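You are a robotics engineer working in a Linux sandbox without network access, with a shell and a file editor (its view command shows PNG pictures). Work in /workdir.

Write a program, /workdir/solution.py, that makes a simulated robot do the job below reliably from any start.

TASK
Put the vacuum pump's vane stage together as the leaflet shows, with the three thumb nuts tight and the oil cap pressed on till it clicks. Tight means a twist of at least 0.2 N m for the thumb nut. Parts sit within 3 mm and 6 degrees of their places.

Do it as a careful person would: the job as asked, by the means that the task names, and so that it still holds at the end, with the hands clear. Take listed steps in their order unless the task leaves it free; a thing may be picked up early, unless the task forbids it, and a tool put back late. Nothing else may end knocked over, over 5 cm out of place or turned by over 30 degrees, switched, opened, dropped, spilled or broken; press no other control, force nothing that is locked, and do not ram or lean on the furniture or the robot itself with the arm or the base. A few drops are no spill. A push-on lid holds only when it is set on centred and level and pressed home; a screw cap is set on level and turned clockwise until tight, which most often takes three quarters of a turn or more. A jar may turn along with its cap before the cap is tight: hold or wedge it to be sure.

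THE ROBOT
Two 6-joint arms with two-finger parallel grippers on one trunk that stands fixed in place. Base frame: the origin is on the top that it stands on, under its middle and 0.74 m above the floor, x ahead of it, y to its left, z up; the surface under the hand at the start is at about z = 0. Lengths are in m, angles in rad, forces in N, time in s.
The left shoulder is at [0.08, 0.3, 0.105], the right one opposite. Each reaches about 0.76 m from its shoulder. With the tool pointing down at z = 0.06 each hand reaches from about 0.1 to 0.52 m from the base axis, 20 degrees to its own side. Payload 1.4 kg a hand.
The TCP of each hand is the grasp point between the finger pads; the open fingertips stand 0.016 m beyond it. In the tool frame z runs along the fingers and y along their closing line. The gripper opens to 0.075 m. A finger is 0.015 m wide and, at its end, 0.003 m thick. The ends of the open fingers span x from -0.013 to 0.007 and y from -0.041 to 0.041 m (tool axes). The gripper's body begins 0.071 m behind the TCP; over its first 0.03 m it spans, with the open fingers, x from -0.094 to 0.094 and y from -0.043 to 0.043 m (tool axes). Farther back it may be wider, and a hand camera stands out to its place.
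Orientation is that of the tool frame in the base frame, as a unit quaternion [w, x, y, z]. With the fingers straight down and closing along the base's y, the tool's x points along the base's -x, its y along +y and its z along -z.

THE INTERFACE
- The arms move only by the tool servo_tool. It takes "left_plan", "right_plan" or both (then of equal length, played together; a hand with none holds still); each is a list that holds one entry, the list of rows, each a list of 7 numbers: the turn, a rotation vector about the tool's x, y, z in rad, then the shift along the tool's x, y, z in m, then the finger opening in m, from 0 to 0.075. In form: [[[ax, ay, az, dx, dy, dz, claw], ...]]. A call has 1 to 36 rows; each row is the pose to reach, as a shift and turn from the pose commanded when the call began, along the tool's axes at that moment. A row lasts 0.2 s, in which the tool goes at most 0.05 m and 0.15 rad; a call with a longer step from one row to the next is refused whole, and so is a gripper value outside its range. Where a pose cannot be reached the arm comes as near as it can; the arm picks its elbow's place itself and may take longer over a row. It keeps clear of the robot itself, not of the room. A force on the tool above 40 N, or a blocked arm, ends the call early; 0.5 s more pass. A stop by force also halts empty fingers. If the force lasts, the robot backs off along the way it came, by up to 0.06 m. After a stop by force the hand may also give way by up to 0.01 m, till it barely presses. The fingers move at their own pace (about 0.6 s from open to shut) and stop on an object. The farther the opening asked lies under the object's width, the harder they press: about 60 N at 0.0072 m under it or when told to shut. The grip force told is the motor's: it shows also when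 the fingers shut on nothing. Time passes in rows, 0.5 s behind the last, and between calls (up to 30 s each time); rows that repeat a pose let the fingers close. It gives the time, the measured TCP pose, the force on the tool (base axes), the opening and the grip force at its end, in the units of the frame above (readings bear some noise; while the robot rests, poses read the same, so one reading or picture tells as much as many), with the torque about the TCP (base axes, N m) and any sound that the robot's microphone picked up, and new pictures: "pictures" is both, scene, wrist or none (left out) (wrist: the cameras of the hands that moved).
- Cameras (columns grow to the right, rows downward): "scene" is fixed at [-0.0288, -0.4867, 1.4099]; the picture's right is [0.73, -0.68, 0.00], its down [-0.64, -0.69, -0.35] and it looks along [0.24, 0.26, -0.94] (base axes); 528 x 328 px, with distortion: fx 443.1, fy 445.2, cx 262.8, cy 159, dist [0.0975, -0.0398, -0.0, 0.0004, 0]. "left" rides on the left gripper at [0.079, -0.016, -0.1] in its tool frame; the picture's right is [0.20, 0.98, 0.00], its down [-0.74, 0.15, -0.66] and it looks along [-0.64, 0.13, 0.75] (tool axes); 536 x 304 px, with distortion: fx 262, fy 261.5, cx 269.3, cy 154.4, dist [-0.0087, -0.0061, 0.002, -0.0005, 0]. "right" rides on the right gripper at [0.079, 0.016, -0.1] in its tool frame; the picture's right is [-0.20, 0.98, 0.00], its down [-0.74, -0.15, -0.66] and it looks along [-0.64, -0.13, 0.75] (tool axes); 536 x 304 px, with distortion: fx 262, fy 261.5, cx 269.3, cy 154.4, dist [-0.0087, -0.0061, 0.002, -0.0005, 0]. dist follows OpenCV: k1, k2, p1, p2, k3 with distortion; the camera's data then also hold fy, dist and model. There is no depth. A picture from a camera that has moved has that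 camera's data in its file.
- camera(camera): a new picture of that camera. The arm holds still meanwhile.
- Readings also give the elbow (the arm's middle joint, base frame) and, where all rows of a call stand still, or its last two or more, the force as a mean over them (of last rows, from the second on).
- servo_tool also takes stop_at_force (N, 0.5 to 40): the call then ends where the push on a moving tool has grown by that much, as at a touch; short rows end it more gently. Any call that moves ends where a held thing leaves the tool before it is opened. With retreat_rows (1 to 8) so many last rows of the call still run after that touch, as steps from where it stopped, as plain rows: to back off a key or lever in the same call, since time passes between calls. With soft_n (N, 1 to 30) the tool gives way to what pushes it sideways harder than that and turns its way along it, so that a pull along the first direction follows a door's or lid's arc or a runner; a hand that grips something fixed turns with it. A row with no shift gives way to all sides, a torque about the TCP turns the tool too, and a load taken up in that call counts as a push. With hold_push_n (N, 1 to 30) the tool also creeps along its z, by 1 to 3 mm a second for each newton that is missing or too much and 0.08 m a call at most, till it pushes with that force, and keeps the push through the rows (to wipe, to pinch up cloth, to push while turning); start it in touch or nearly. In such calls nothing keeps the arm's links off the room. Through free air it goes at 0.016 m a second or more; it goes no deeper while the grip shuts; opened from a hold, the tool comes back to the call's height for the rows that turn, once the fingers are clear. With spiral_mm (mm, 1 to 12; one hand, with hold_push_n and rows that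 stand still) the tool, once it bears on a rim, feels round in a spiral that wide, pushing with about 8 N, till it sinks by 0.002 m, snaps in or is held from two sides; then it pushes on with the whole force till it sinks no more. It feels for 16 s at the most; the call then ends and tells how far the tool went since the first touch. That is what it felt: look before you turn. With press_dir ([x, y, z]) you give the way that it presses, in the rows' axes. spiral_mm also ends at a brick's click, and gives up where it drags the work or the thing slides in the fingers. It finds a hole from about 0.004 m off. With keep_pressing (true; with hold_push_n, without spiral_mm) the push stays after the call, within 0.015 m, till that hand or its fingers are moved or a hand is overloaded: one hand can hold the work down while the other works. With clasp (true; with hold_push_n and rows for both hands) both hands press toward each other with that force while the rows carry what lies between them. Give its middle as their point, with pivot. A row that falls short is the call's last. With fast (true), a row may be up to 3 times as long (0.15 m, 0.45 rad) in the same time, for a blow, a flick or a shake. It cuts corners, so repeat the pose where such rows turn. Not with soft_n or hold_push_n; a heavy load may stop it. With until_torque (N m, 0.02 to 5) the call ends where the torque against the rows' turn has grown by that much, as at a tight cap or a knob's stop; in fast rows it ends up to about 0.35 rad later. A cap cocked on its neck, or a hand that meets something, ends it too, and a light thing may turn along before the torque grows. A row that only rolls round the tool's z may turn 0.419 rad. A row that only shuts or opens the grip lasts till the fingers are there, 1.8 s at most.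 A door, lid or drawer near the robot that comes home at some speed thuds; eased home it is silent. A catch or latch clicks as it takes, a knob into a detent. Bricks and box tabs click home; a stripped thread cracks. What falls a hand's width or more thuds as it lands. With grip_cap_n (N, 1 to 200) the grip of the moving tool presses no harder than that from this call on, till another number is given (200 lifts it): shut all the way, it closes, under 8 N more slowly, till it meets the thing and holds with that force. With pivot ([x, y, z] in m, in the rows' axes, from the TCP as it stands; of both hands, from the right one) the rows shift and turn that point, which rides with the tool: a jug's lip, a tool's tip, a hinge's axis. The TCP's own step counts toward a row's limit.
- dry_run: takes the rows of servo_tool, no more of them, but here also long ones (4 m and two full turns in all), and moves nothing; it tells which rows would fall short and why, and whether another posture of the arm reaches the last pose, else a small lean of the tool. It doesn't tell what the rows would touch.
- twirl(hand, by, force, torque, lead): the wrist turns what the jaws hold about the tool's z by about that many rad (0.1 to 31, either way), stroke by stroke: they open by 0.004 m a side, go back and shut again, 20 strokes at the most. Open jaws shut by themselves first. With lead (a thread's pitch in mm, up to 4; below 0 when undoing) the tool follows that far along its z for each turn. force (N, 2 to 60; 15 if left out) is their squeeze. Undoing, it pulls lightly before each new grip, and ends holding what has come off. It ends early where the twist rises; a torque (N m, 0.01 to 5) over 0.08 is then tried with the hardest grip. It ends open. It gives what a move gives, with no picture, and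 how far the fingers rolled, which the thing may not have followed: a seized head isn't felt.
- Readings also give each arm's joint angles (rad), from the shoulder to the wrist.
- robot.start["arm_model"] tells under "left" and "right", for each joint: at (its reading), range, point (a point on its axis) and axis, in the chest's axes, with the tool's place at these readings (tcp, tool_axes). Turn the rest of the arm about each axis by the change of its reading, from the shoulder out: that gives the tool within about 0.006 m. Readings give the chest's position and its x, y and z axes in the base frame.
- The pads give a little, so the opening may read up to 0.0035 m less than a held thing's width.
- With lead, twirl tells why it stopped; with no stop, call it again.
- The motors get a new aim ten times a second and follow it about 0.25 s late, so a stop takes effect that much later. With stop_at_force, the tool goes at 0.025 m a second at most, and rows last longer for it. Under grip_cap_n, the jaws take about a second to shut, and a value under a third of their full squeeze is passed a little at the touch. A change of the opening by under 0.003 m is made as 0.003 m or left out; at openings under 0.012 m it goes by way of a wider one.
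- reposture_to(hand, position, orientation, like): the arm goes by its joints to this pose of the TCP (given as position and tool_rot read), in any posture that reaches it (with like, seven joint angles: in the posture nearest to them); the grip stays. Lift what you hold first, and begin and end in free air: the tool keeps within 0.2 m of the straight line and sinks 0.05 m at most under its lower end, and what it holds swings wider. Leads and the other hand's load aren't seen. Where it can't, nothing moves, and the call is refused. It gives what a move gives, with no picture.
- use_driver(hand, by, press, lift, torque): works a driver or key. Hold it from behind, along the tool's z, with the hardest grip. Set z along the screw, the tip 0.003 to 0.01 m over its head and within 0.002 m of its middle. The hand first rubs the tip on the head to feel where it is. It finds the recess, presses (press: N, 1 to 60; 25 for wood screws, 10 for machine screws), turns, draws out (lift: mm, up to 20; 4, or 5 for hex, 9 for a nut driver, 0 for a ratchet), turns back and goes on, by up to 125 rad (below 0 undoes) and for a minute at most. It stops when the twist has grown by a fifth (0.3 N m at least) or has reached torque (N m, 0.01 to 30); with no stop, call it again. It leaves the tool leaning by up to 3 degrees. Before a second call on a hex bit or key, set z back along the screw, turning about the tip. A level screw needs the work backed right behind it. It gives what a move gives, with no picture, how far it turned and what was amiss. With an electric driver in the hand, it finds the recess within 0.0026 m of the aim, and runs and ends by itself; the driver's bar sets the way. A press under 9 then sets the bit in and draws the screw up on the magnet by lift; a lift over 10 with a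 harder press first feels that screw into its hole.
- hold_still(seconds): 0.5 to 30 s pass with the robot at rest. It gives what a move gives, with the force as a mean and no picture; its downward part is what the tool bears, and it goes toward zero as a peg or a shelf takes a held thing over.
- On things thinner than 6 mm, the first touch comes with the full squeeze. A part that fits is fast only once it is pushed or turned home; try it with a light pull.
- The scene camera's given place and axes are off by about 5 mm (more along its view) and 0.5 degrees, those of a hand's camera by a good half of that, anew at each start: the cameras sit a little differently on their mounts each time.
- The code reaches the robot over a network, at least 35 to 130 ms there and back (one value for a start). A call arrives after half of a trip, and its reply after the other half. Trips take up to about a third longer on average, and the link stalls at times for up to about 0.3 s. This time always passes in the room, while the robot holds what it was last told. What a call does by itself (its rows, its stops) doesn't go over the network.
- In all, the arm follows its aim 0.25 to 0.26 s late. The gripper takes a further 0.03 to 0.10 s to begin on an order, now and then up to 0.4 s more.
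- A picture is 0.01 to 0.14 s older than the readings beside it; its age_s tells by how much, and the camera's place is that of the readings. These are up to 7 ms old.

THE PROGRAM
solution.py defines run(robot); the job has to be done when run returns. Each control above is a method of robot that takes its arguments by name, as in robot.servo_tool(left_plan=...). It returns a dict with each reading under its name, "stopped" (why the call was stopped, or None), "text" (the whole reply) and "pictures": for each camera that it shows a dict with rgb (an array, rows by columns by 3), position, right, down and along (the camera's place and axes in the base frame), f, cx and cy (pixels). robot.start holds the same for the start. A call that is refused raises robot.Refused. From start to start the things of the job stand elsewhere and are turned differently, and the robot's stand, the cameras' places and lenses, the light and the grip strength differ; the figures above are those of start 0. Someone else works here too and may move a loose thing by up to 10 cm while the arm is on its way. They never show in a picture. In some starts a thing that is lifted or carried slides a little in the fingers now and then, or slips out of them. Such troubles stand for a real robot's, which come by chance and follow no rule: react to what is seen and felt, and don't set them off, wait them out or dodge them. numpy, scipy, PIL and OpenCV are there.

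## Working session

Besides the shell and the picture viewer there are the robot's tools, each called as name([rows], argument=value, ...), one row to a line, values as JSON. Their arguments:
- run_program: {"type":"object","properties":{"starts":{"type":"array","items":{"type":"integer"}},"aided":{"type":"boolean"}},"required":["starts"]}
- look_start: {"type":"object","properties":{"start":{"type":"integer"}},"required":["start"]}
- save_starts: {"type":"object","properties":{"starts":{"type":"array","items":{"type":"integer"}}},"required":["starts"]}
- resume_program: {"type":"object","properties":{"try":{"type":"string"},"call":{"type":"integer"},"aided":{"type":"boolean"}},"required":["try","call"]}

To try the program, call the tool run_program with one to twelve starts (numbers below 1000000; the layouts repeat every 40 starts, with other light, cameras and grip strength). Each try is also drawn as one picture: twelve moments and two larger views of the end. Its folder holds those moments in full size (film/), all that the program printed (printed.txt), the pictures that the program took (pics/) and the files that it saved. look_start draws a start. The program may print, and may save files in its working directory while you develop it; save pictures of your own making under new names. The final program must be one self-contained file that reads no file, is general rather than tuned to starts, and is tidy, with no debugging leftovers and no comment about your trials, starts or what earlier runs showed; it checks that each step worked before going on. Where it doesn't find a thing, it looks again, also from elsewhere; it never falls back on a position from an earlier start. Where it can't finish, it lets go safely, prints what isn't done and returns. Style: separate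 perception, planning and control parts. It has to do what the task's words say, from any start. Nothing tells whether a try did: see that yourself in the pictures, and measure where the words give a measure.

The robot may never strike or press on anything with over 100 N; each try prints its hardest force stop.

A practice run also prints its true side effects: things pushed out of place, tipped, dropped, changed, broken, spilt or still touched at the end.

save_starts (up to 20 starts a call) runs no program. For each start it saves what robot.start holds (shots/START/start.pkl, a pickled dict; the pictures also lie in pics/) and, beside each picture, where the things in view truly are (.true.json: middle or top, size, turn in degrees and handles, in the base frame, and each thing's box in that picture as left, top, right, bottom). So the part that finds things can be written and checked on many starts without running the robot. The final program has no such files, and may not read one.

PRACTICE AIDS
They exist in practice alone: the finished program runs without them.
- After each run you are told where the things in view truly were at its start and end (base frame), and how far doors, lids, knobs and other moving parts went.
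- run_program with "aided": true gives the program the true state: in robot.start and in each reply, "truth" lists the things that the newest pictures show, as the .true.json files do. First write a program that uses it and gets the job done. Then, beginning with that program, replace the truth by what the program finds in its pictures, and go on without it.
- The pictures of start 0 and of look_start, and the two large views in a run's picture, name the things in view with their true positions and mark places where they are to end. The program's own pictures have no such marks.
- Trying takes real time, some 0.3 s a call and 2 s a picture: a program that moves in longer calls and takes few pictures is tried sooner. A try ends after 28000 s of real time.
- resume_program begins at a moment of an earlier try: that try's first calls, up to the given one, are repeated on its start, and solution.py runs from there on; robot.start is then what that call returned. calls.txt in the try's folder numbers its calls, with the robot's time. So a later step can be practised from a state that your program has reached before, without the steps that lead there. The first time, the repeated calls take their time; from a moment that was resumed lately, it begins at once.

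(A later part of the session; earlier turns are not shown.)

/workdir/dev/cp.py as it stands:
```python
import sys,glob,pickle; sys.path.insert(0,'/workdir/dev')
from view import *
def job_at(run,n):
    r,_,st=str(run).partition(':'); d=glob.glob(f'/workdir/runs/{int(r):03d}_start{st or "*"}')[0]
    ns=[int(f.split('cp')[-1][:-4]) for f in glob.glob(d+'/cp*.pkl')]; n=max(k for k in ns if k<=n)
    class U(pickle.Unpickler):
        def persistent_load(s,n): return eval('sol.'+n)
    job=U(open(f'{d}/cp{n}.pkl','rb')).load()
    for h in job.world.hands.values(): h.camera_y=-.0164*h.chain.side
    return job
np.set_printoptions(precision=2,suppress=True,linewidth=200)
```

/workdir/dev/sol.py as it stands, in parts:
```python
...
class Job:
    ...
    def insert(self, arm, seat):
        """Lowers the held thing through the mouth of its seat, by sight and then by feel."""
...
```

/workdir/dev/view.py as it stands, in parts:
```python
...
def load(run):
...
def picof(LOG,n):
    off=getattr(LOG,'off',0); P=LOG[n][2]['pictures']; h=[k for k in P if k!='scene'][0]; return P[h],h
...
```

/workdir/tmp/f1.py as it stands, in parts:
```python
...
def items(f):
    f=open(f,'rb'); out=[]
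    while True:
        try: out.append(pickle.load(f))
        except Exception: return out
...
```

```bash
cd /workdir && dev/rep 45 | cut -c1-170; dev/tr 45:90 40 110 | grep -v "at grip" | sed -E 's/M \[[^]]*\]//; s/  */ /g' | cut -c1-130 | awk '/grip rotor/{p=1} p' | head -34
```

```text
== start87 calls 551 done 15 spirals 2 tamps 0 | 0.43 0.47 0.45 0.67 0.46 
== start89 calls 594 done 15 spirals 2 tamps 0 | 0.46 0.20 0.48 0.53 0.55 0.61 
[314] MOVED thumb nut
[314] TROUBLE it is not where it seemed to be
== start90 calls 1028 done 15 spirals 9 tamps 0 | 0.43 0.31 0.46 0.38 0.50 0.51 0.70 
[107] TROUBLE it does not go in
[152] gap 0.0 F [0.3, 0.9, -0.9] stopped in row 7 (right hand): the held thing left the tool; the commanded pose is now the measured one {'stopped in 
[152] TROUBLE it slipped out of the fingers
[227] gap 0.0 F [-2.0, -1.9, -1.4] stopped in row 11 (right hand): the held thing left the tool; the commanded pose is now the measured one {'heard': 
[227] TROUBLE it slipped out of the fingers
[247] TROUBLE the fingers do not get to it
== start91 calls 681 done 15 spirals 4 tamps 0 | 0.43 0.23 0.22 0.46 0.58 0.47 0.53 
== start92 calls 487 done 15 spirals 4 tamps 0 | 0.43 0.43 0.52 0.51 0.57 
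== start93 calls 557 done 15 spirals 4 tamps 0 | 0.54 0.44 0.54 0.67 0.50 
[522] MOVED oil cap
[522] TROUBLE it is not where it seemed to be
== start94 calls 649 done 15 spirals 3 tamps 0 | 0.42 0.45 0.25 0.45 0.43 0.51 0.44 
== start95 calls 531 done 15 spirals 3 tamps 0 | 0.44 0.45 0.49 0.59 0.52 
[281] MOVED thumb nut
[281] TROUBLE it is not where it seemed to be
== start96 calls 579 done 15 spirals 4 tamps 0 | 0.48 0.51 0.46 0.43 0.59 
[552] gap 0.0384 F [0.1, -0.5, 0.3] {'right hand out of reach, approached as far as the arm can': "row 3 (row 3: the arm would meet the robot's body; 
== start97 calls 505 done 15 spirals 3 tamps 0 | 0.47 0.47 0.43 0.52 0.49 
== start98 calls 614 done 15 spirals 3 tamps 0 | 0.48 0.59 0.47 0.71 0.50 
[166] gap 0.0 F [-0.4, 0.5, -1.4] stopped in row 6 (left hand): the held thing left the tool; the commanded pose is now the measured one {'stopped in 
[166] TROUBLE it slipped out of the fingers
[436] MOVED thumb nut
[436] TROUBLE it is not where it seemed to be
[450] gap 0.0 F [-0.8, 0.0, -0.8] stopped in row 7 (left hand): the held thing left the tool; the commanded pose is now the measured one {'stopped in 
[450] TROUBLE it slipped out of the fingers
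== start99 calls 541 done 15 spirals 2 tamps 0 | 0.25 0.46 0.46 0.51 0.44 0.47 
[58] grip rotor left yaw 84 pitch -30 -30 52 aside 0.0 open 68 room 1000 0.03
[63] gap 51.4 52.0
[64] in hand [-0.12 -0.84 0.09 0.53 0.01 -0.9 ]
[66] presented [0.4 0.7 0.4] [-1.4 2.6 36.8]
[68] at 28 [ 0.4 -0.7 -0.1] [ 2.2 1.4 33.6]
[69] at 28 [-0.1 -0.8 0.6] [ 1.8 1.4 33.3]
[71] at 28 [-0. -0.7 0.4] [ 1.9 1.2 33.3]
[73] at 28 [ 0.1 -0.5 0.2] [ 2.1 1.2 33.3]
[74] at 28 [ 0.1 -0.5 0.1] [ 2.1 1.2 33.4]
[76] at 18 [-0. -1.8 0.2] [ 2.6 1.1 33.7]
[77] servo_tool left rows 2 t 203.4 gap 0.0514 F [-0.3, -2.3, 2.0] stopped in row 2 (left hand): it sank and bears again, or is he
[77] spiral [ 1.3 -1.9 -0.3] [ 3.4 -1.6 25.2]
[80] at 28 [ 0.4 -0.6 0.7] [-0.6 -2.7 26.3]
[81] at 28 [ 0.4 -0.7 0.7] [-0.6 -2.7 26.4]
[82] at 28 [ 0.3 -0.7 0.7] [-0.7 -2.7 26.4]
[83] at 28 [ 0.3 -0.6 0.7] [-0.6 -2.7 26.5]
[84] at 28 [ 0.3 -0.6 0.7] [-0.6 -2.7 26.5]
[85] at 18 [-1.1 0.1 -0.7] [-1.8 -4.8 24.7]
[86] servo_tool left rows 2 t 234.5 gap 0.0514 F [1.5, -0.7, 6.7] {'the left tool went since the first touch': [-0.0006, -0.0002, 
[86] spiral [-1.8 -7.3 -0.7] [ 0.8 -5.3 25.5]
[89] at 28 [-0.6 1.1 -0.6] [-3. -5.1 24. ]
[91] at 28 [-0.5 -0.2 0.3] [ 0.2 -2.7 27.1]
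[92] at 28 [-0.5 -0.2 0.3] [ 0.2 -2.7 27.1]
[93] at 28 [-0.5 -0.2 0.3] [ 0.2 -2.8 27.2]
[94] at 28 [-0.4 -0.3 0.2] [ 0.7 -2.5 27.7]
[95] at 18 [ 0. -0.5 -0.7] [ 1.7 -2.6 23.5]
[96] servo_tool left rows 2 t 267.1 gap 0.0514 F [-3.6, 3.3, 4.3] {'the left tool went since the first touch': [-0.001, 0.0011, -0
[96] spiral [-0.3 -0.7 2.1] [ 0.8 -1.4 22.6]
[99] at 28 [ 1.1 -0.2 1.3] [ 0.6 -1. 24.5]
[102] at 28 [ 1.1 -0.1 1.2] [ 0.6 -1.1 26.4]
[103] at 28 [1.4 0.1 0.6] [ 0.8 -1.4 26.8]
[104] at 28 [1.4 0.1 0.7] [ 0.7 -1.4 26.7]
[105] at 28 [ 0.6 -0.1 0.9] [ 0.7 -1.6 30.4]
[106] at 18 [-1.9 -0.4 -0.3] [ 0.3 -3.6 25.3]
```

```bash
cd /workdir && python - <<'EOF'
import sys; sys.path.insert(0,'/workdir/dev')
from cp import *
LOG,EV=load('45:90')
for e in EV:
    if e['ev']=='follow' and e['n'] in (66,68,69,71,73,74,76,80,81,82,83,85):
        print(e['n'],'q',e['start'].round(2),'want',((e['marks'][-1]-e['start'])*1e3).round(0),'got',((e['end']-e['start'])*1e3).round(0),'aim',((e['aims'][-2]-e['start'])*1e3).round(0),LOG[e['n']][2]['left_ft_force'])
r=LOG[74][2]; print({k:v for k,v in r.items() if k not in ('pictures','truth','text') and not k.startswith('right')})
cv2.imwrite('tmp/a.png',np.hstack([cv2.rotate(picof(LOG,n)[0]['rgb'][:,:,::-1],cv2.ROTATE_180) for n in (74,83)]))
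EOF
```

```text
66 q [-1.    0.1   2.24  1.33  1.3   0.46] want [ 2190.   380.  -803.    26.   755. -1825.] got [ 2190.   384.  -796.    32.   756. -1822.] aim [ 2199.   395.  -831.    49.   820. -1842.] [-0.1, -0.2, -3.3]
68 q [ 1.19  0.49  1.44  1.36  2.06 -1.36] want [  3.   3.  31. -47.   9.  -3.] got [  3.   1.  23. -34.  24.  -3.] aim [ 12.  18.  40. -68.  75. -21.] [-0.4, -0.9, -1.2]
69 q [ 1.2   0.49  1.46  1.33  2.08 -1.36] want [  0.   8.   0.  -5. -17.   4.] got [-1.  2. -1.  1. -1. 14.] aim [ -1.  22.  -8. -30. -16.  24.] [0.9, 1.3, -3.2]
71 q [ 1.2   0.49  1.46  1.33  2.08 -1.35] want [  0.   8.   0.   0. -15. -18.] got [ 1.  0. -0. -0.  0. -4.] aim [ -1.  25.  -8.   7. -26. -36.] [0.5, 0.0, -1.0]
73 q [ 1.2   0.49  1.46  1.33  2.08 -1.35] want [  0.   7.   0.   0. -15. -15.] got [-2. -0. -1. -0. -2. -7.] aim [ -1.  27.  -8.   6. -32. -35.] [0.4, -1.6, 0.9]
74 q [ 1.19  0.49  1.46  1.33  2.08 -1.36] want [  0.   7.   0.   0. -16. -11.] got [ 1. -1.  1.  1. -1. -2.] aim [ -1.  29.  -8.   6. -38. -33.] [0.7, 0.2, 0.0]
76 q [ 1.2   0.49  1.46  1.33  2.08 -1.36] want [  3.  12.  42. -52.  -9.   1.] got [  4.  -1.  12. -16.  20.  13.] aim [ 11.  35.  54. -79. -34.   4.] [-1.5, -0.1, 5.7]
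80 q [ 1.2   0.52  1.45  1.34  2.1  -1.35] want [  0.   0.   0.   8. -11.  12.] got [  0.   1.  -1.  -2. -19.  15.] aim [ -1. -11.  -7.  48. -36.  32.] [0.4, -0.6, -3.9]
81 q [ 1.2   0.52  1.45  1.33  2.08 -1.34] want [ 0.  0.  0. 11. 10.  0.] got [ 1.  0.  0. -1.  2. -0.] aim [ -1. -11.  -7.  53.  65.  -3.] [0.6, 0.0, -3.8]
82 q [ 1.21  0.52  1.45  1.33  2.08 -1.34] want [ 0.  0.  0. 11. 10.  0.] got [ 2.  0.  1.  0. -0. -0.] aim [ -1. -11.  -7.  55.  69.  -3.] [0.5, 0.9, -3.5]
83 q [ 1.21  0.52  1.45  1.33  2.08 -1.34] want [ 0.  0.  0. 11. 10.  0.] got [-0.  0. -0.  1. -1. -0.] aim [ -1. -11.  -7.  57.  73.  -3.] [0.5, -0.1, -3.2]
85 q [ 1.21  0.52  1.45  1.33  2.08 -1.34] want [ -7. -15.  53. -51.  -9. -24.] got [ -4. -27.  37. -45. -16. -29.] aim [-19. -61.  65. -78. -32. -49.] [0.0, 0.0, -0.2]
{'stopped': None, 'time_s': 192.3, 'left_position': [0.3007, 0.0111, 0.1074], 'left_tool_rot': [-0.087, 0.93, 0.262, 0.243], 'left_ft_force': [0.7, 0.2, 0.0], 'left_ft_torque': [-0.1, 0.05, -0.02], 'left_finger_gap': 0.0514, 'left_grip_force': 54.9, 'left_joint angles': [1.196, 0.489, 0.0, 1.463, 1.328, 2.077, -1.36], 'left_elbow': [0.113, 0.166, 0.3381], "left joints allow a turn about the tool's z of": [0.524, -3.491], 'chest position': [0.0002, 0.0, 0.105], 'chest axes': [[1.0, 0.0, 0.0], [0.0, 1.0, 0.0], [0.0, 0.0, 1.0]]}
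```

View /workdir/tmp/a.png

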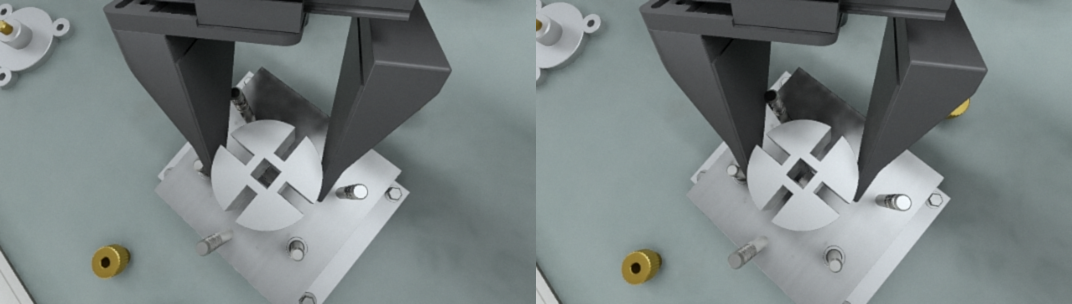

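```bash
cd /workdir && ls && wc -l src/*.py && ls runs | tail -3 && cat build.py
```

```text
build.py
calls.pkl
dev
events.pkl
pics
runs
shots
solution.py
src
src_bak1
src_bak2
src_bak3
src_bak4
src_bak5
src_bak6
src_bak7
src_bak8
start0
tmp
trace.txt
    28 src/00_head.py
     2 src/01_trace.py
   135 src/10_geometry.py
   305 src/20_shapes.py
   145 src/25_kinds.py
   390 src/30_perception.py
   315 src/35_world.py
   339 src/50_planning.py
   223 src/60_control.py
   489 src/70_job.py
  2371 total
045_start97
045_start98
045_start99
import glob,sys,re
files=sorted(glob.glob('/workdir/src/*.py'))
def join(files): return '\n\n'.join(open(f).read().rstrip()+'\n' for f in files)
code=join(files)
open('/workdir/dev/sol.py','w').write(code)
clean=re.sub(r'(?m)^ *trace\(.*\n','',join([f for f in files if '01_trace' not in f]))
assert not re.search(r'(?<!np\.)\btrace\(',clean); compile(clean,'clean','exec')
open('/workdir/dev/clean.py','w').write(clean)
if len(sys.argv)>1:
    if sys.argv[1]=='clean': open('/workdir/solution.py','w').write(clean)
    else: open('/workdir/solution.py','w').write(code+'\n\n'+''.join(open('/workdir/dev/'+f+'.py').read()+'\n' for f in ['harness']+sys.argv[1:] if f!='dev'))
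```

```bash
cd /workdir && cat src/50_planning.py
```

```text
# ======================================================================================
# Planning: free space, routes, and the choice of arm and grip
# ======================================================================================

PARKED = np.array([-0.8, -0.25, 1.55, 1.4, np.pi / 2, 0])
TUCKED = np.array([-0.45, 1.2, 1.4, np.pi / 2, 0])  # all joints but the first, so that the arm swings past the mast
HAND_BULK = np.array([[0, 0, -0.03], [-0.04, 0, -0.09], [0.04, 0, -0.09]])
EASY_LOW = np.maximum(JOINT_LOW, [-2.3, -0.5, 0.55, -2, 0.5, -3])
NATURAL_DOWN = unit(np.array([0.176, 0, 1]))  # in the tool frame, as the hand works best leaning a little
APPROACH = 0.03  # the height from which the fingers come down on a thing
LEAFLET_BERTH = 0.012  # it is only ever seen from afar


class Seat:
    """A place for a thing, in the frame of the thing that takes it. Heights count from that place: the
    thing meets the first rim at mouth, and the fingers let go at release. push is in N."""

    def __init__(self, kind, parent, local, mouth=0.0, release=0.0, push=0.0):
        self.kind, self.parent, self.local, self.push = kind, parent, local, push
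        self.mouth, self.release, self.entry = mouth * MM, release * MM, (mouth + 16) * MM
        self.thing, self.done = None, False

    def pose(self, height=0.0):
        return shift(0, 0, height) @ (np.eye(4) if self.parent is None else self.parent.pose()) @ self.local

    def offset(self, thing):
        """The turn and shift from the seat to the thing along the base's axes, less the turn that a round
        thing doesn't show."""
        T = inverse(self.pose()) @ thing.pose()
        return np.kron(np.eye(2), self.pose()[:3, :3]) @ untwist(T @ spin(Z, -yaw_of(T)) if thing.kind.round else T)


def ease(q):
    """Like joint_margin, but it also keeps the arm from folding onto itself or stretching straight."""
    return np.minimum(joint_margin(q), np.nan_to_num((q - EASY_LOW).min(-1), nan=-1.0))


def is_parked(hand):
    return abs(hand.q - PARKED).max() < 0.1


def between(waypoints, step=0.03):
    """Joint vectors along straight lines through the waypoints, the first one included."""
    parts = [np.asarray(waypoints[:1])]
    for a, b in zip(waypoints, waypoints[1:]):
        parts.append(np.linspace(a, b, int(abs((b - a) * [1, 1, 1, 0.7, 0.6, 0.4]).max() / step) + 2)[1:])
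    return np.concatenate(parts)


class Planner:
    def __init__(self, world):
        self.world, self.random = world, np.random.default_rng(0)

    @staticmethod
    def link_spheres(points):
        """Spheres along the upper arm, the forearm and the wrist."""
        centres = [points[..., a, :] + t * (points[..., a + 1, :] - points[..., a, :])
                   for a, ts in ((1, (0.25, 0.5, 0.75, 1)), (2, (0.25, 0.5, 0.75, 1)), (3, (1,))) for t in ts]
        return np.stack(centres, -2), np.full(len(centres), 0.045)

    @staticmethod
    def with_load(hand, spheres, ignore, pad):
        """Some spheres of a hand, and more on the skin of what it holds."""
        if hand.held is None or hand.held is ignore:
            return spheres
        skin = apply(hand.held.local, hand.held.shape.skin)
        return np.r_[spheres, np.c_[skin, np.full(len(skin), pad)]]

    def elbow_room(self, hand, q, ignore=None):
        """The least distance of the hand from its own upper arm, and of both from the stand."""
        T, points, _ = hand.chain.links(q)
        guard = self.with_load(hand, guard_spheres(hand.camera_y), ignore, 0.015)
        centres, upper_arm = apply(T, guard[:, :3]), np.linspace(points[:, 1], points[:, 2], 14, axis=1)
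        distance = np.minimum(norm(centres[:, :, None] - upper_arm[:, None]).min(2) - 0.03, STAND.distance(centres))
        links, radii = self.link_spheres(points)
        return np.minimum((distance - guard[:, 3]).min(1), (STAND.solids[0].distance(links) - radii).min(1))

    def clearance(self, hand, q, gap, ignore=None, alone=False, table=True):
        """The least distance of the arm and its load from the table, the things and the other arm."""
        T, points, _ = hand.chain.links(q + hand.error(q))
        own, (links, link_radii) = self.with_load(hand, hand_spheres(gap, hand.camera_y), ignore, 0), self.link_spheres(points)
        centres, radii = np.concatenate([apply(T, own[:, :3]), links[:, 3:]], 1), np.r_[own[:, 3], link_radii[3:]]
        least = (centres[..., 2] - radii).min(1) if table else np.ones(len(q))
        for other in () if alone else set(self.world.hands.values()) - {hand}:
            T_other, points, _ = other.chain.links(other.q)
            bulk = np.r_[self.link_spheres(points)[0], apply(T_other, HAND_BULK)]
            least = np.minimum(least, (norm(centres[:, :, None] - bulk) - radii[:, None] - 0.075).min((1, 2)))
        for thing in self.world.things:
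            if thing is not hand.held and thing is not ignore:
                local = apply(inverse(thing.pose()), centres)
                near = norm(local - thing.shape.middle) - radii < thing.shape.radius + 0.03
                if near.any():
                    distance = np.ones(near.shape)
                    distance[near] = thing.shape.distance(local[near]) - LEAFLET_BERTH * (thing.kind is LEAFLET)
                    least = np.minimum(least, (distance - radii).min(1))
        return least

    def may_open(self, hand, opening):
        """Whether the fingers have room to go to another opening where they are."""
        rooms = [self.clearance(hand, hand.q[None], gap, alone=True, table=False)[0] for gap in np.linspace(hand.gap, opening, 6)]
        return min(rooms) > min(0.004, rooms[0] - MM)

    @staticmethod
    def raised(hand, q, height):
        """The joints with the tool lifted by shoulder and elbow alone."""
        q = q.copy()
        for _ in range(4):
            J = hand.chain.jacobian(q, hand.chain.tool(q)[:3, 3])[3:, 1:3]
            q[1:3] += np.linalg.solve(J.T @ J + 1e-3 * np.eye(2), J.T @ Z * height / 4)
        return np.clip(q, EASY_LOW + 0.03, JOINT_HIGH - 0.03)

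    def is_free(self, hand, path, gap, care):
        """Whether the path keeps its distance from all else, or near its ends no less than there."""
        tcp = hand.chain.tool(path)[:, :3, 3]
        leeway = [0.2 * care * np.maximum(norm(tcp - tcp[k]) - 0.03, 0) - 0.002 / care for k in (0, -1)]

        def enough(room, wanted):
            return (room >= np.minimum(care * wanted, np.minimum(room[0] + leeway[0], room[-1] + leeway[1]))).all()
        return enough(self.elbow_room(hand, path), 0.025) and enough(self.clearance(hand, path, gap), 0.014)

    def route(self, hand, goal, gap):
        """A free path of joint vectors from where the arm is to the goal."""
        ways = [[self.raised(hand, hand.q + share * (goal - hand.q), h) for h in (0.03, 0.06, 0.1, 0.15)] for share in (0, 0.5, 1)]
        detours = [[]] + [[via] for via in ways[0] + ways[1] + ways[2]] + [[a, b] for a in ways[0] + ways[1] for b in ways[2]]
        detours.sort(key=lambda vias: len(between([hand.q, *vias, goal])))
        detours.append([ways[0][1], np.r_[hand.q[0], TUCKED], np.r_[goal[0], TUCKED], ways[2][1]])
        detours.append(detours[-1][1:3])
        for _ in range(60):
            via = self.raised(hand, (hand.q + goal) / 2 + self.random.normal(0, [0.4, 0.4, 0.3, 0.4, 0.2, 0.6]), 0.12)
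            detours.append([ways[0][1]] * self.random.integers(2) + [via] + [ways[2][1]] * self.random.integers(2))
        for care, vias in itertools.product((1.0, 0.5), detours):
            path = between([hand.q, *vias, goal])
            if self.is_free(hand, path, gap, care):
                return path
        raise Trouble("there is no free way for the arm")

    def cost(self, hand, tools, rises, gap, ignore, least=-0.002, leeway=0.0):
        """How awkward each tool pose is, if the tool also has to reach the rises straight above it. It needs
        a least clearance; a leeway (in rad) lets it come nearer to the limits of joints and lean."""
        q = np.array([hand.joints_for(shift(0, 0, rise) @ tools) for rise in rises])
        margin, lean = ease(q).min(0), angle_between(tools[..., :3, :3] @ NATURAL_DOWN, -Z)
        cost, usable = np.full(margin.shape, np.inf), (margin > 0.07 - leeway) & (lean < 58 * DEG + leeway)
        if usable.any():
            room = self.clearance(hand, q[0][usable], gap, ignore, alone=True)
            elbow_room = np.min([self.elbow_room(hand, level[usable], ignore) for level in q], axis=0)
            cost[usable] = np.where((room > least) & (elbow_room > least / 2 - 0.004),
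                                    30 * np.maximum(0.25 - margin[usable], 0) ** 2 + 4000 * np.maximum(0.03 - elbow_room, 0) ** 2
                                    + 0.004 / (np.clip(room, 0, 0.012) + 0.001) - 3000 * np.minimum(room, 0) + lean[usable] ** 2, np.inf)
        return cost

    def grip_costs(self, hand, thing, seat=None):
        """The cost of each grip on a thing, where it is or in a seat. Rows: its turns; columns: its grips."""
        kind, cost = thing.kind, thing.kind.costs / 2
        T, rise, play = (seat.pose(seat.release), seat.entry - seat.release, 0.005) if seat else (thing.pose(), APPROACH, 0.007)
        if seat is None and hand in thing.barred:
            cost[thing.barred[hand]] = np.inf
        if seat is None and thing.misses >= 3 and thing.is_small_and_loose():
            cost[:] = np.inf
        if kind.round:  # across its axis, the fingers can always close level
            cost[abs(kind.grips[:, :3, 1] @ T[2, :3]) > abs(kind.grips[:, 2, 1]) + 0.14] = np.inf
        for width, aside in np.unique(np.c_[kind.widths, kind.asides], axis=0):
            same, aside = (kind.widths == width) & (kind.asides == aside), 0 if seat else aside
            cost[same] += self.cost(hand, T @ kind.grips[same] @ shift(0, aside, 0), (0, rise), width + 2 * abs(aside) + play,
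                                    thing, 0.0 if seat else -0.002)
        return cost.reshape(len(kind.turns), -1)

    def grips(self, things, seat):
        """The ways to carry one of the things to a seat in one grip, best first: (thing, hand, grip index)."""
        options = []
        for hand in self.world.hands.values():
            picking = np.array([self.grip_costs(hand, thing) for thing in things])
            if np.isfinite(picking).any():
                cost = (picking + self.grip_costs(hand, things[0], seat).min(0)).reshape(len(things), -1)
                options += [(cost[i, k], things[i], hand, k) for i, k in np.argwhere(np.isfinite(cost))]
        return [option[1:] for option in sorted(options, key=lambda option: option[0])]

    def free_places(self, thing, near):
        """Places on the table with room for a thing, in the order of their detour on its way to a point."""
        places = np.mgrid[0.2:0.48:0.03, -0.5:0.51:0.03, 0:1].reshape(3, -1).T
        room = np.minimum(STAND.distance(places + 0.003 * Z), self.world.distance(places + 0.003 * Z, but=thing))
        places = places[room > thing.shape.radius + 0.03]
        return places[np.argsort(norm(places - thing.middle()) + norm(places - near))]

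    def spare_seat(self, thing, seat):
        """A free place on the table, standing or lying, that the thing can be brought to and from which it
        gets to its seat with the least fuss."""
        def holds(where):
            return np.concatenate([self.grip_costs(hand, thing, where).min(0) for hand in self.world.hands.values()])

        def seats(rests):
            return [Seat(kind, None, shift(place) @ spin(Z, self.random.uniform(0, 2 * np.pi)) @ rest) for place in places for rest in rests]
        kind, held = thing.kind, isinstance(thing.parent, Hand)
        places = self.free_places(thing, (seat or thing).pose()[:3, 3])[:80:2]
        steady = seats(kind.rests[:2])
        spares = steady + seats(kind.topples)
        there = np.array([holds(spare) for spare in spares])
        onward, transfer = (there + (holds(seat) if seat else 0)).min(1), (there[:, None] + there).min(2)
        onward[len(steady):] = 20
        for _ in range(2):
            onward = np.minimum(onward, (transfer + onward).min(1) + 3)
        total = onward + (0 if held else (there + holds(None)).min(1))
        if held:  # failing all else, it is let down as it hangs in the fingers
            x, y, z = thing.pose()[2, :3]
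            for spare in [spares[k] for k in np.argsort(total)] + seats([kind.resting(np.arctan2(np.hypot(x, y), z), np.arctan2(x, y))]):
                if self.best_turn(thing.parent, spare) is not None:
                    return spare
        elif np.isfinite(total.min()):
            return spares[total.argmin()]
        thing.barred, thing.misses = {}, 0
        raise Trouble("there is no way to grip it")

    def rough_grips(self, thing):
        """Tool poses, from the middle of a thing in a tight spot, at which the wide open fingers only just
        get round its top, best first: (hand, pose). One finger may be close to it and the other far off."""
        yaw, pitch, roll, side = np.array(list(itertools.product(range(0, 360, 10), range(-45, 66, 10), (-8, 0, 8), (-1, 0, 1)))).T
        tools, across = spin(Z, yaw * DEG) @ spin(X, roll * DEG) @ spin(Y, -pitch * DEG) @ DOWN, spin(Z, yaw * DEG)[:, :3, 1]
        skin = apply(thing.pose(), thing.shape.skin) - thing.middle()
        half_width = abs(skin @ across.T).max(0)
        beside = across * (side * (half_width + 0.004))[:, None]
        height = max(skin[:, 2].max() - 0.007, skin[:, 2].min() + 0.002)
        tools = shift(beside + height * Z) @ tools @ shift(-FINGER_TIP.mean(0) - np.outer(side, Y) * WIDE_OPEN / 2)
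        hands = list(self.world.hands.values())
        cost = np.array([self.cost(hand, shift(thing.middle()) @ tools, (0, APPROACH), WIDE_OPEN, thing, 0.0) for hand in hands])
        best = np.argsort(cost + 100 * half_width + self.random.uniform(0, 0.3, cost.shape), axis=None)[:min(30, np.isfinite(cost).sum())]
        return [(hands[h], tools[k]) for h, k in zip(*np.unravel_index(best, cost.shape))]

    def fingertips_on(self, hand, thing):
        """The pose in the thing at which the shut fingertips touch the highest place of its top."""
        crown = thing.kind.crowns[apply(thing.pose(), thing.kind.crowns)[:, 2].argmax()]
        cost = self.cost(hand, thing.pose() @ shift(crown + 0.002 * Z) @ FINGERTIPS, (0, APPROACH), 0.0, thing)
        if np.isinf(cost.min()):
            raise Trouble("the fingertips cannot get on top of it")
        return shift(crown) @ FINGERTIPS[(cost + abs(FINGERTIPS[:, 2, 0])).argmin()]

    def viewpoint(self, hand, point, distance, unlike, axis):
        """A tool pose from which the camera sees a point well: from above, along an axis, and from
        another side than before. Where there is no room, it stays a little farther off."""
        yaw, pitch, farther = np.array(list(itertools.product(ALL_ROUND, PITCHES, (0, 0.025, 0.05)))).T
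        tools = spin(Z, yaw * DEG) @ spin(Y, -pitch * DEG) @ DOWN
        rays = tools[:, :3, :3] @ hand.camera.local[:3, :3] @ unit(np.array([0, -0.28, 1]))
        tools[:, :3, 3] = point - tools[:, :3, :3] @ hand.camera.local[:3, 3] - (distance + farther[:, None]) * rays
        cost = self.cost(hand, tools, (0,), WIDE_OPEN, None, 0.035) + 80 * farther
        cost += angle_between(rays, -Z) ** 2 + 1.2 * (1 - (rays @ axis) ** 2)
        cost += 0.1 * np.nan_to_num(abs(hand.joints_for(tools) - hand.q).max(1))
        cost += 40 * np.maximum(tools[:, 0, 3] - 0.48, 0)  # other things may stand at the back of the bench
        for eye in unlike:
            cost += 3 * np.exp(-(angle_between(rays, point - eye) / 0.4) ** 2)
        return tools[cost.argmin()] if np.isfinite(cost.min()) else None

    def stroke(self, nut, seat):
        """A hand, and a long clockwise run of grips on a nut that it can sweep through, in the seat's frame."""
        options = []
        for grips, hand in itertools.product(NUT_SWEEPS, self.world.hands.values()):
            free = self.cost(hand, seat.pose() @ grips, (0, APPROACH), NUT_OPENING, nut, 0.003) < 2.5
            run = max(np.split(grips, np.flatnonzero(~free)), key=len)[1:]
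            options.append((hand, run[max(0, len(run) - 36) // 2:][:36]))
        hand, run = max(options, key=lambda option: min(len(option[1]), 30) - is_parked(option[0]))
        if len(run) < 6:
            raise Trouble("the fingers have no room to turn it")
        return hand, run

    def best_turn(self, hand, seat):
        """The turn in the seat that suits the hand that holds the thing; None if it is out of reach."""
        thing = hand.held
        tools = seat.pose(seat.release) @ thing.kind.turns @ inverse(thing.local)
        cost = self.cost(hand, tools, (0, seat.entry - seat.release), hand.gap + 0.005, thing, -0.003, leeway=0.07)
        return thing.kind.turns[cost.argmin()] if np.isfinite(cost.min()) else None


class Reach:
    """One way for a hand to take a thing: how wide it opens, the height from which it comes down, which
    is clear of all around, and the room that the fingers have on the way."""

    def __init__(self, planner, thing, hand, k):
        self.planner, self.thing, self.hand, self.k = planner, thing, hand, k
        plays = np.arange(0.002, 0.0081, 0.0015)
        gaps = np.minimum(thing.kind.widths[k] + 2 * (abs(thing.kind.asides[k]) + plays), WIDE_OPEN)
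        self.opening = gaps[np.minimum([self.room_at([0], gap)[0] for gap in gaps], plays).argmax()]
        heights = np.arange(6) * APPROACH / 2
        rooms = self.room_at(heights, self.opening)
        best = 2 + np.minimum(rooms[2:], 0.012).argmax()
        self.height, self.room = heights[best], rooms[:best + 1].min()

    def pose(self, height=0.0):
        kind = self.thing.kind
        return shift(0, 0, height) @ self.thing.pose() @ kind.grips[self.k] @ shift(0, kind.asides[self.k], 0)

    def joints(self, heights):
        return self.hand.joints_for(shift(np.outer(heights, Z)) @ self.pose())

    def room_at(self, heights, gap):
        q = self.joints(heights)
        return np.where(ease(q) > 0, self.planner.clearance(self.hand, np.nan_to_num(q), gap, self.thing, alone=True, table=False), -1)


class Lookout:
    """Chooses from where to look for things: high postures in which the camera looks nearly straight down."""

    def __init__(self, world, planner):
        self.world, self.planner = world, planner
        cells = np.mgrid[0:0.7:0.025, -0.8:0.81:0.025, 0.02:0.03].reshape(3, -1).T
        reach = np.min([norm(cells - hand.chain.base) for hand in world.hands.values()], axis=0)
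        self.cells = cells[(reach < 0.68) & (STAND.distance(cells) > 0.02)]
        hand = world.hands["left"]
        q = planner.random.uniform([-1.9, -0.4, 1.0, 0.9, 0.7, -1.95], [0.9, 0.4, 2.0, 1.45, 2.4, 1.95], (30000, 6))
        tool = hand.chain.tool(q)
        self.postures = q[(abs(tool[:, 2, 3] - 0.32) < 0.05) & (tool[:, 1, 3] > 0.02)
                          & ((tool @ hand.camera.local)[:, 2, 2] < -0.85)][:400]

    @staticmethod
    def close_to(point):
        """The place where a thing was lost, and a ring of places to which it may have rolled."""
        ring = point + 0.15 * spin(Z, np.arange(7) * 2 * np.pi / 7)[:, :3, 0]
        return [point, *ring[in_work_area(ring)]]

    def expectation(self, near=None):
        """How likely each cell is to hold a missing thing: close to where it was, or among the others."""
        known = [thing.pose()[:2, 3] for thing in self.world.things if thing.parent is None]
        middle = np.mean([(0.3, 0.0)] * 2 + known, axis=0)
        likely = np.exp(-0.5 * norm((self.cells[:, :2] - middle) / [0.3, 0.4]) ** 2)
        return likely if near is None else likely + 200 * np.exp(-0.5 * (norm(self.cells - near) / 0.08) ** 2)

    def coverage(self, hand, q, kinds):
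        """For each kind, posture and cell: how well a thing that stands there would show, from 0 to 1."""
        cameras = hand.pose_at(q) @ hand.camera.local
        seen = (self.cells - cameras[:, None, :3, 3]) @ cameras[:, :3, :3]
        room, sharpness = room_in_view(seen), np.clip((0.66 - norm(seen)) / 0.16, 0, 1)
        return np.array([np.clip((room - min(kind.shape.radius, 0.07)) / 0.04 + 0.3, 0, 1) * sharpness for kind in kinds])

    def next_view(self, kinds, wanted):
        """The hand and posture that show most of the wanted cells for the least travel."""
        options = []
        for hand in self.world.hands.values():
            gain = np.einsum("kpc,kc->p", self.coverage(hand, self.postures, kinds), wanted)
            gain *= np.minimum(self.planner.clearance(hand, self.postures, 0.0, alone=True),
                               self.planner.elbow_room(hand, self.postures)) > 0.04
            gain /= 1 + 0.06 * abs(self.postures - hand.q).max(1) + 0.3 * is_parked(hand)
            options.append((gain.max(), hand, self.postures[gain.argmax()]))
        return max(options, key=lambda option: option[0])[1:]
```

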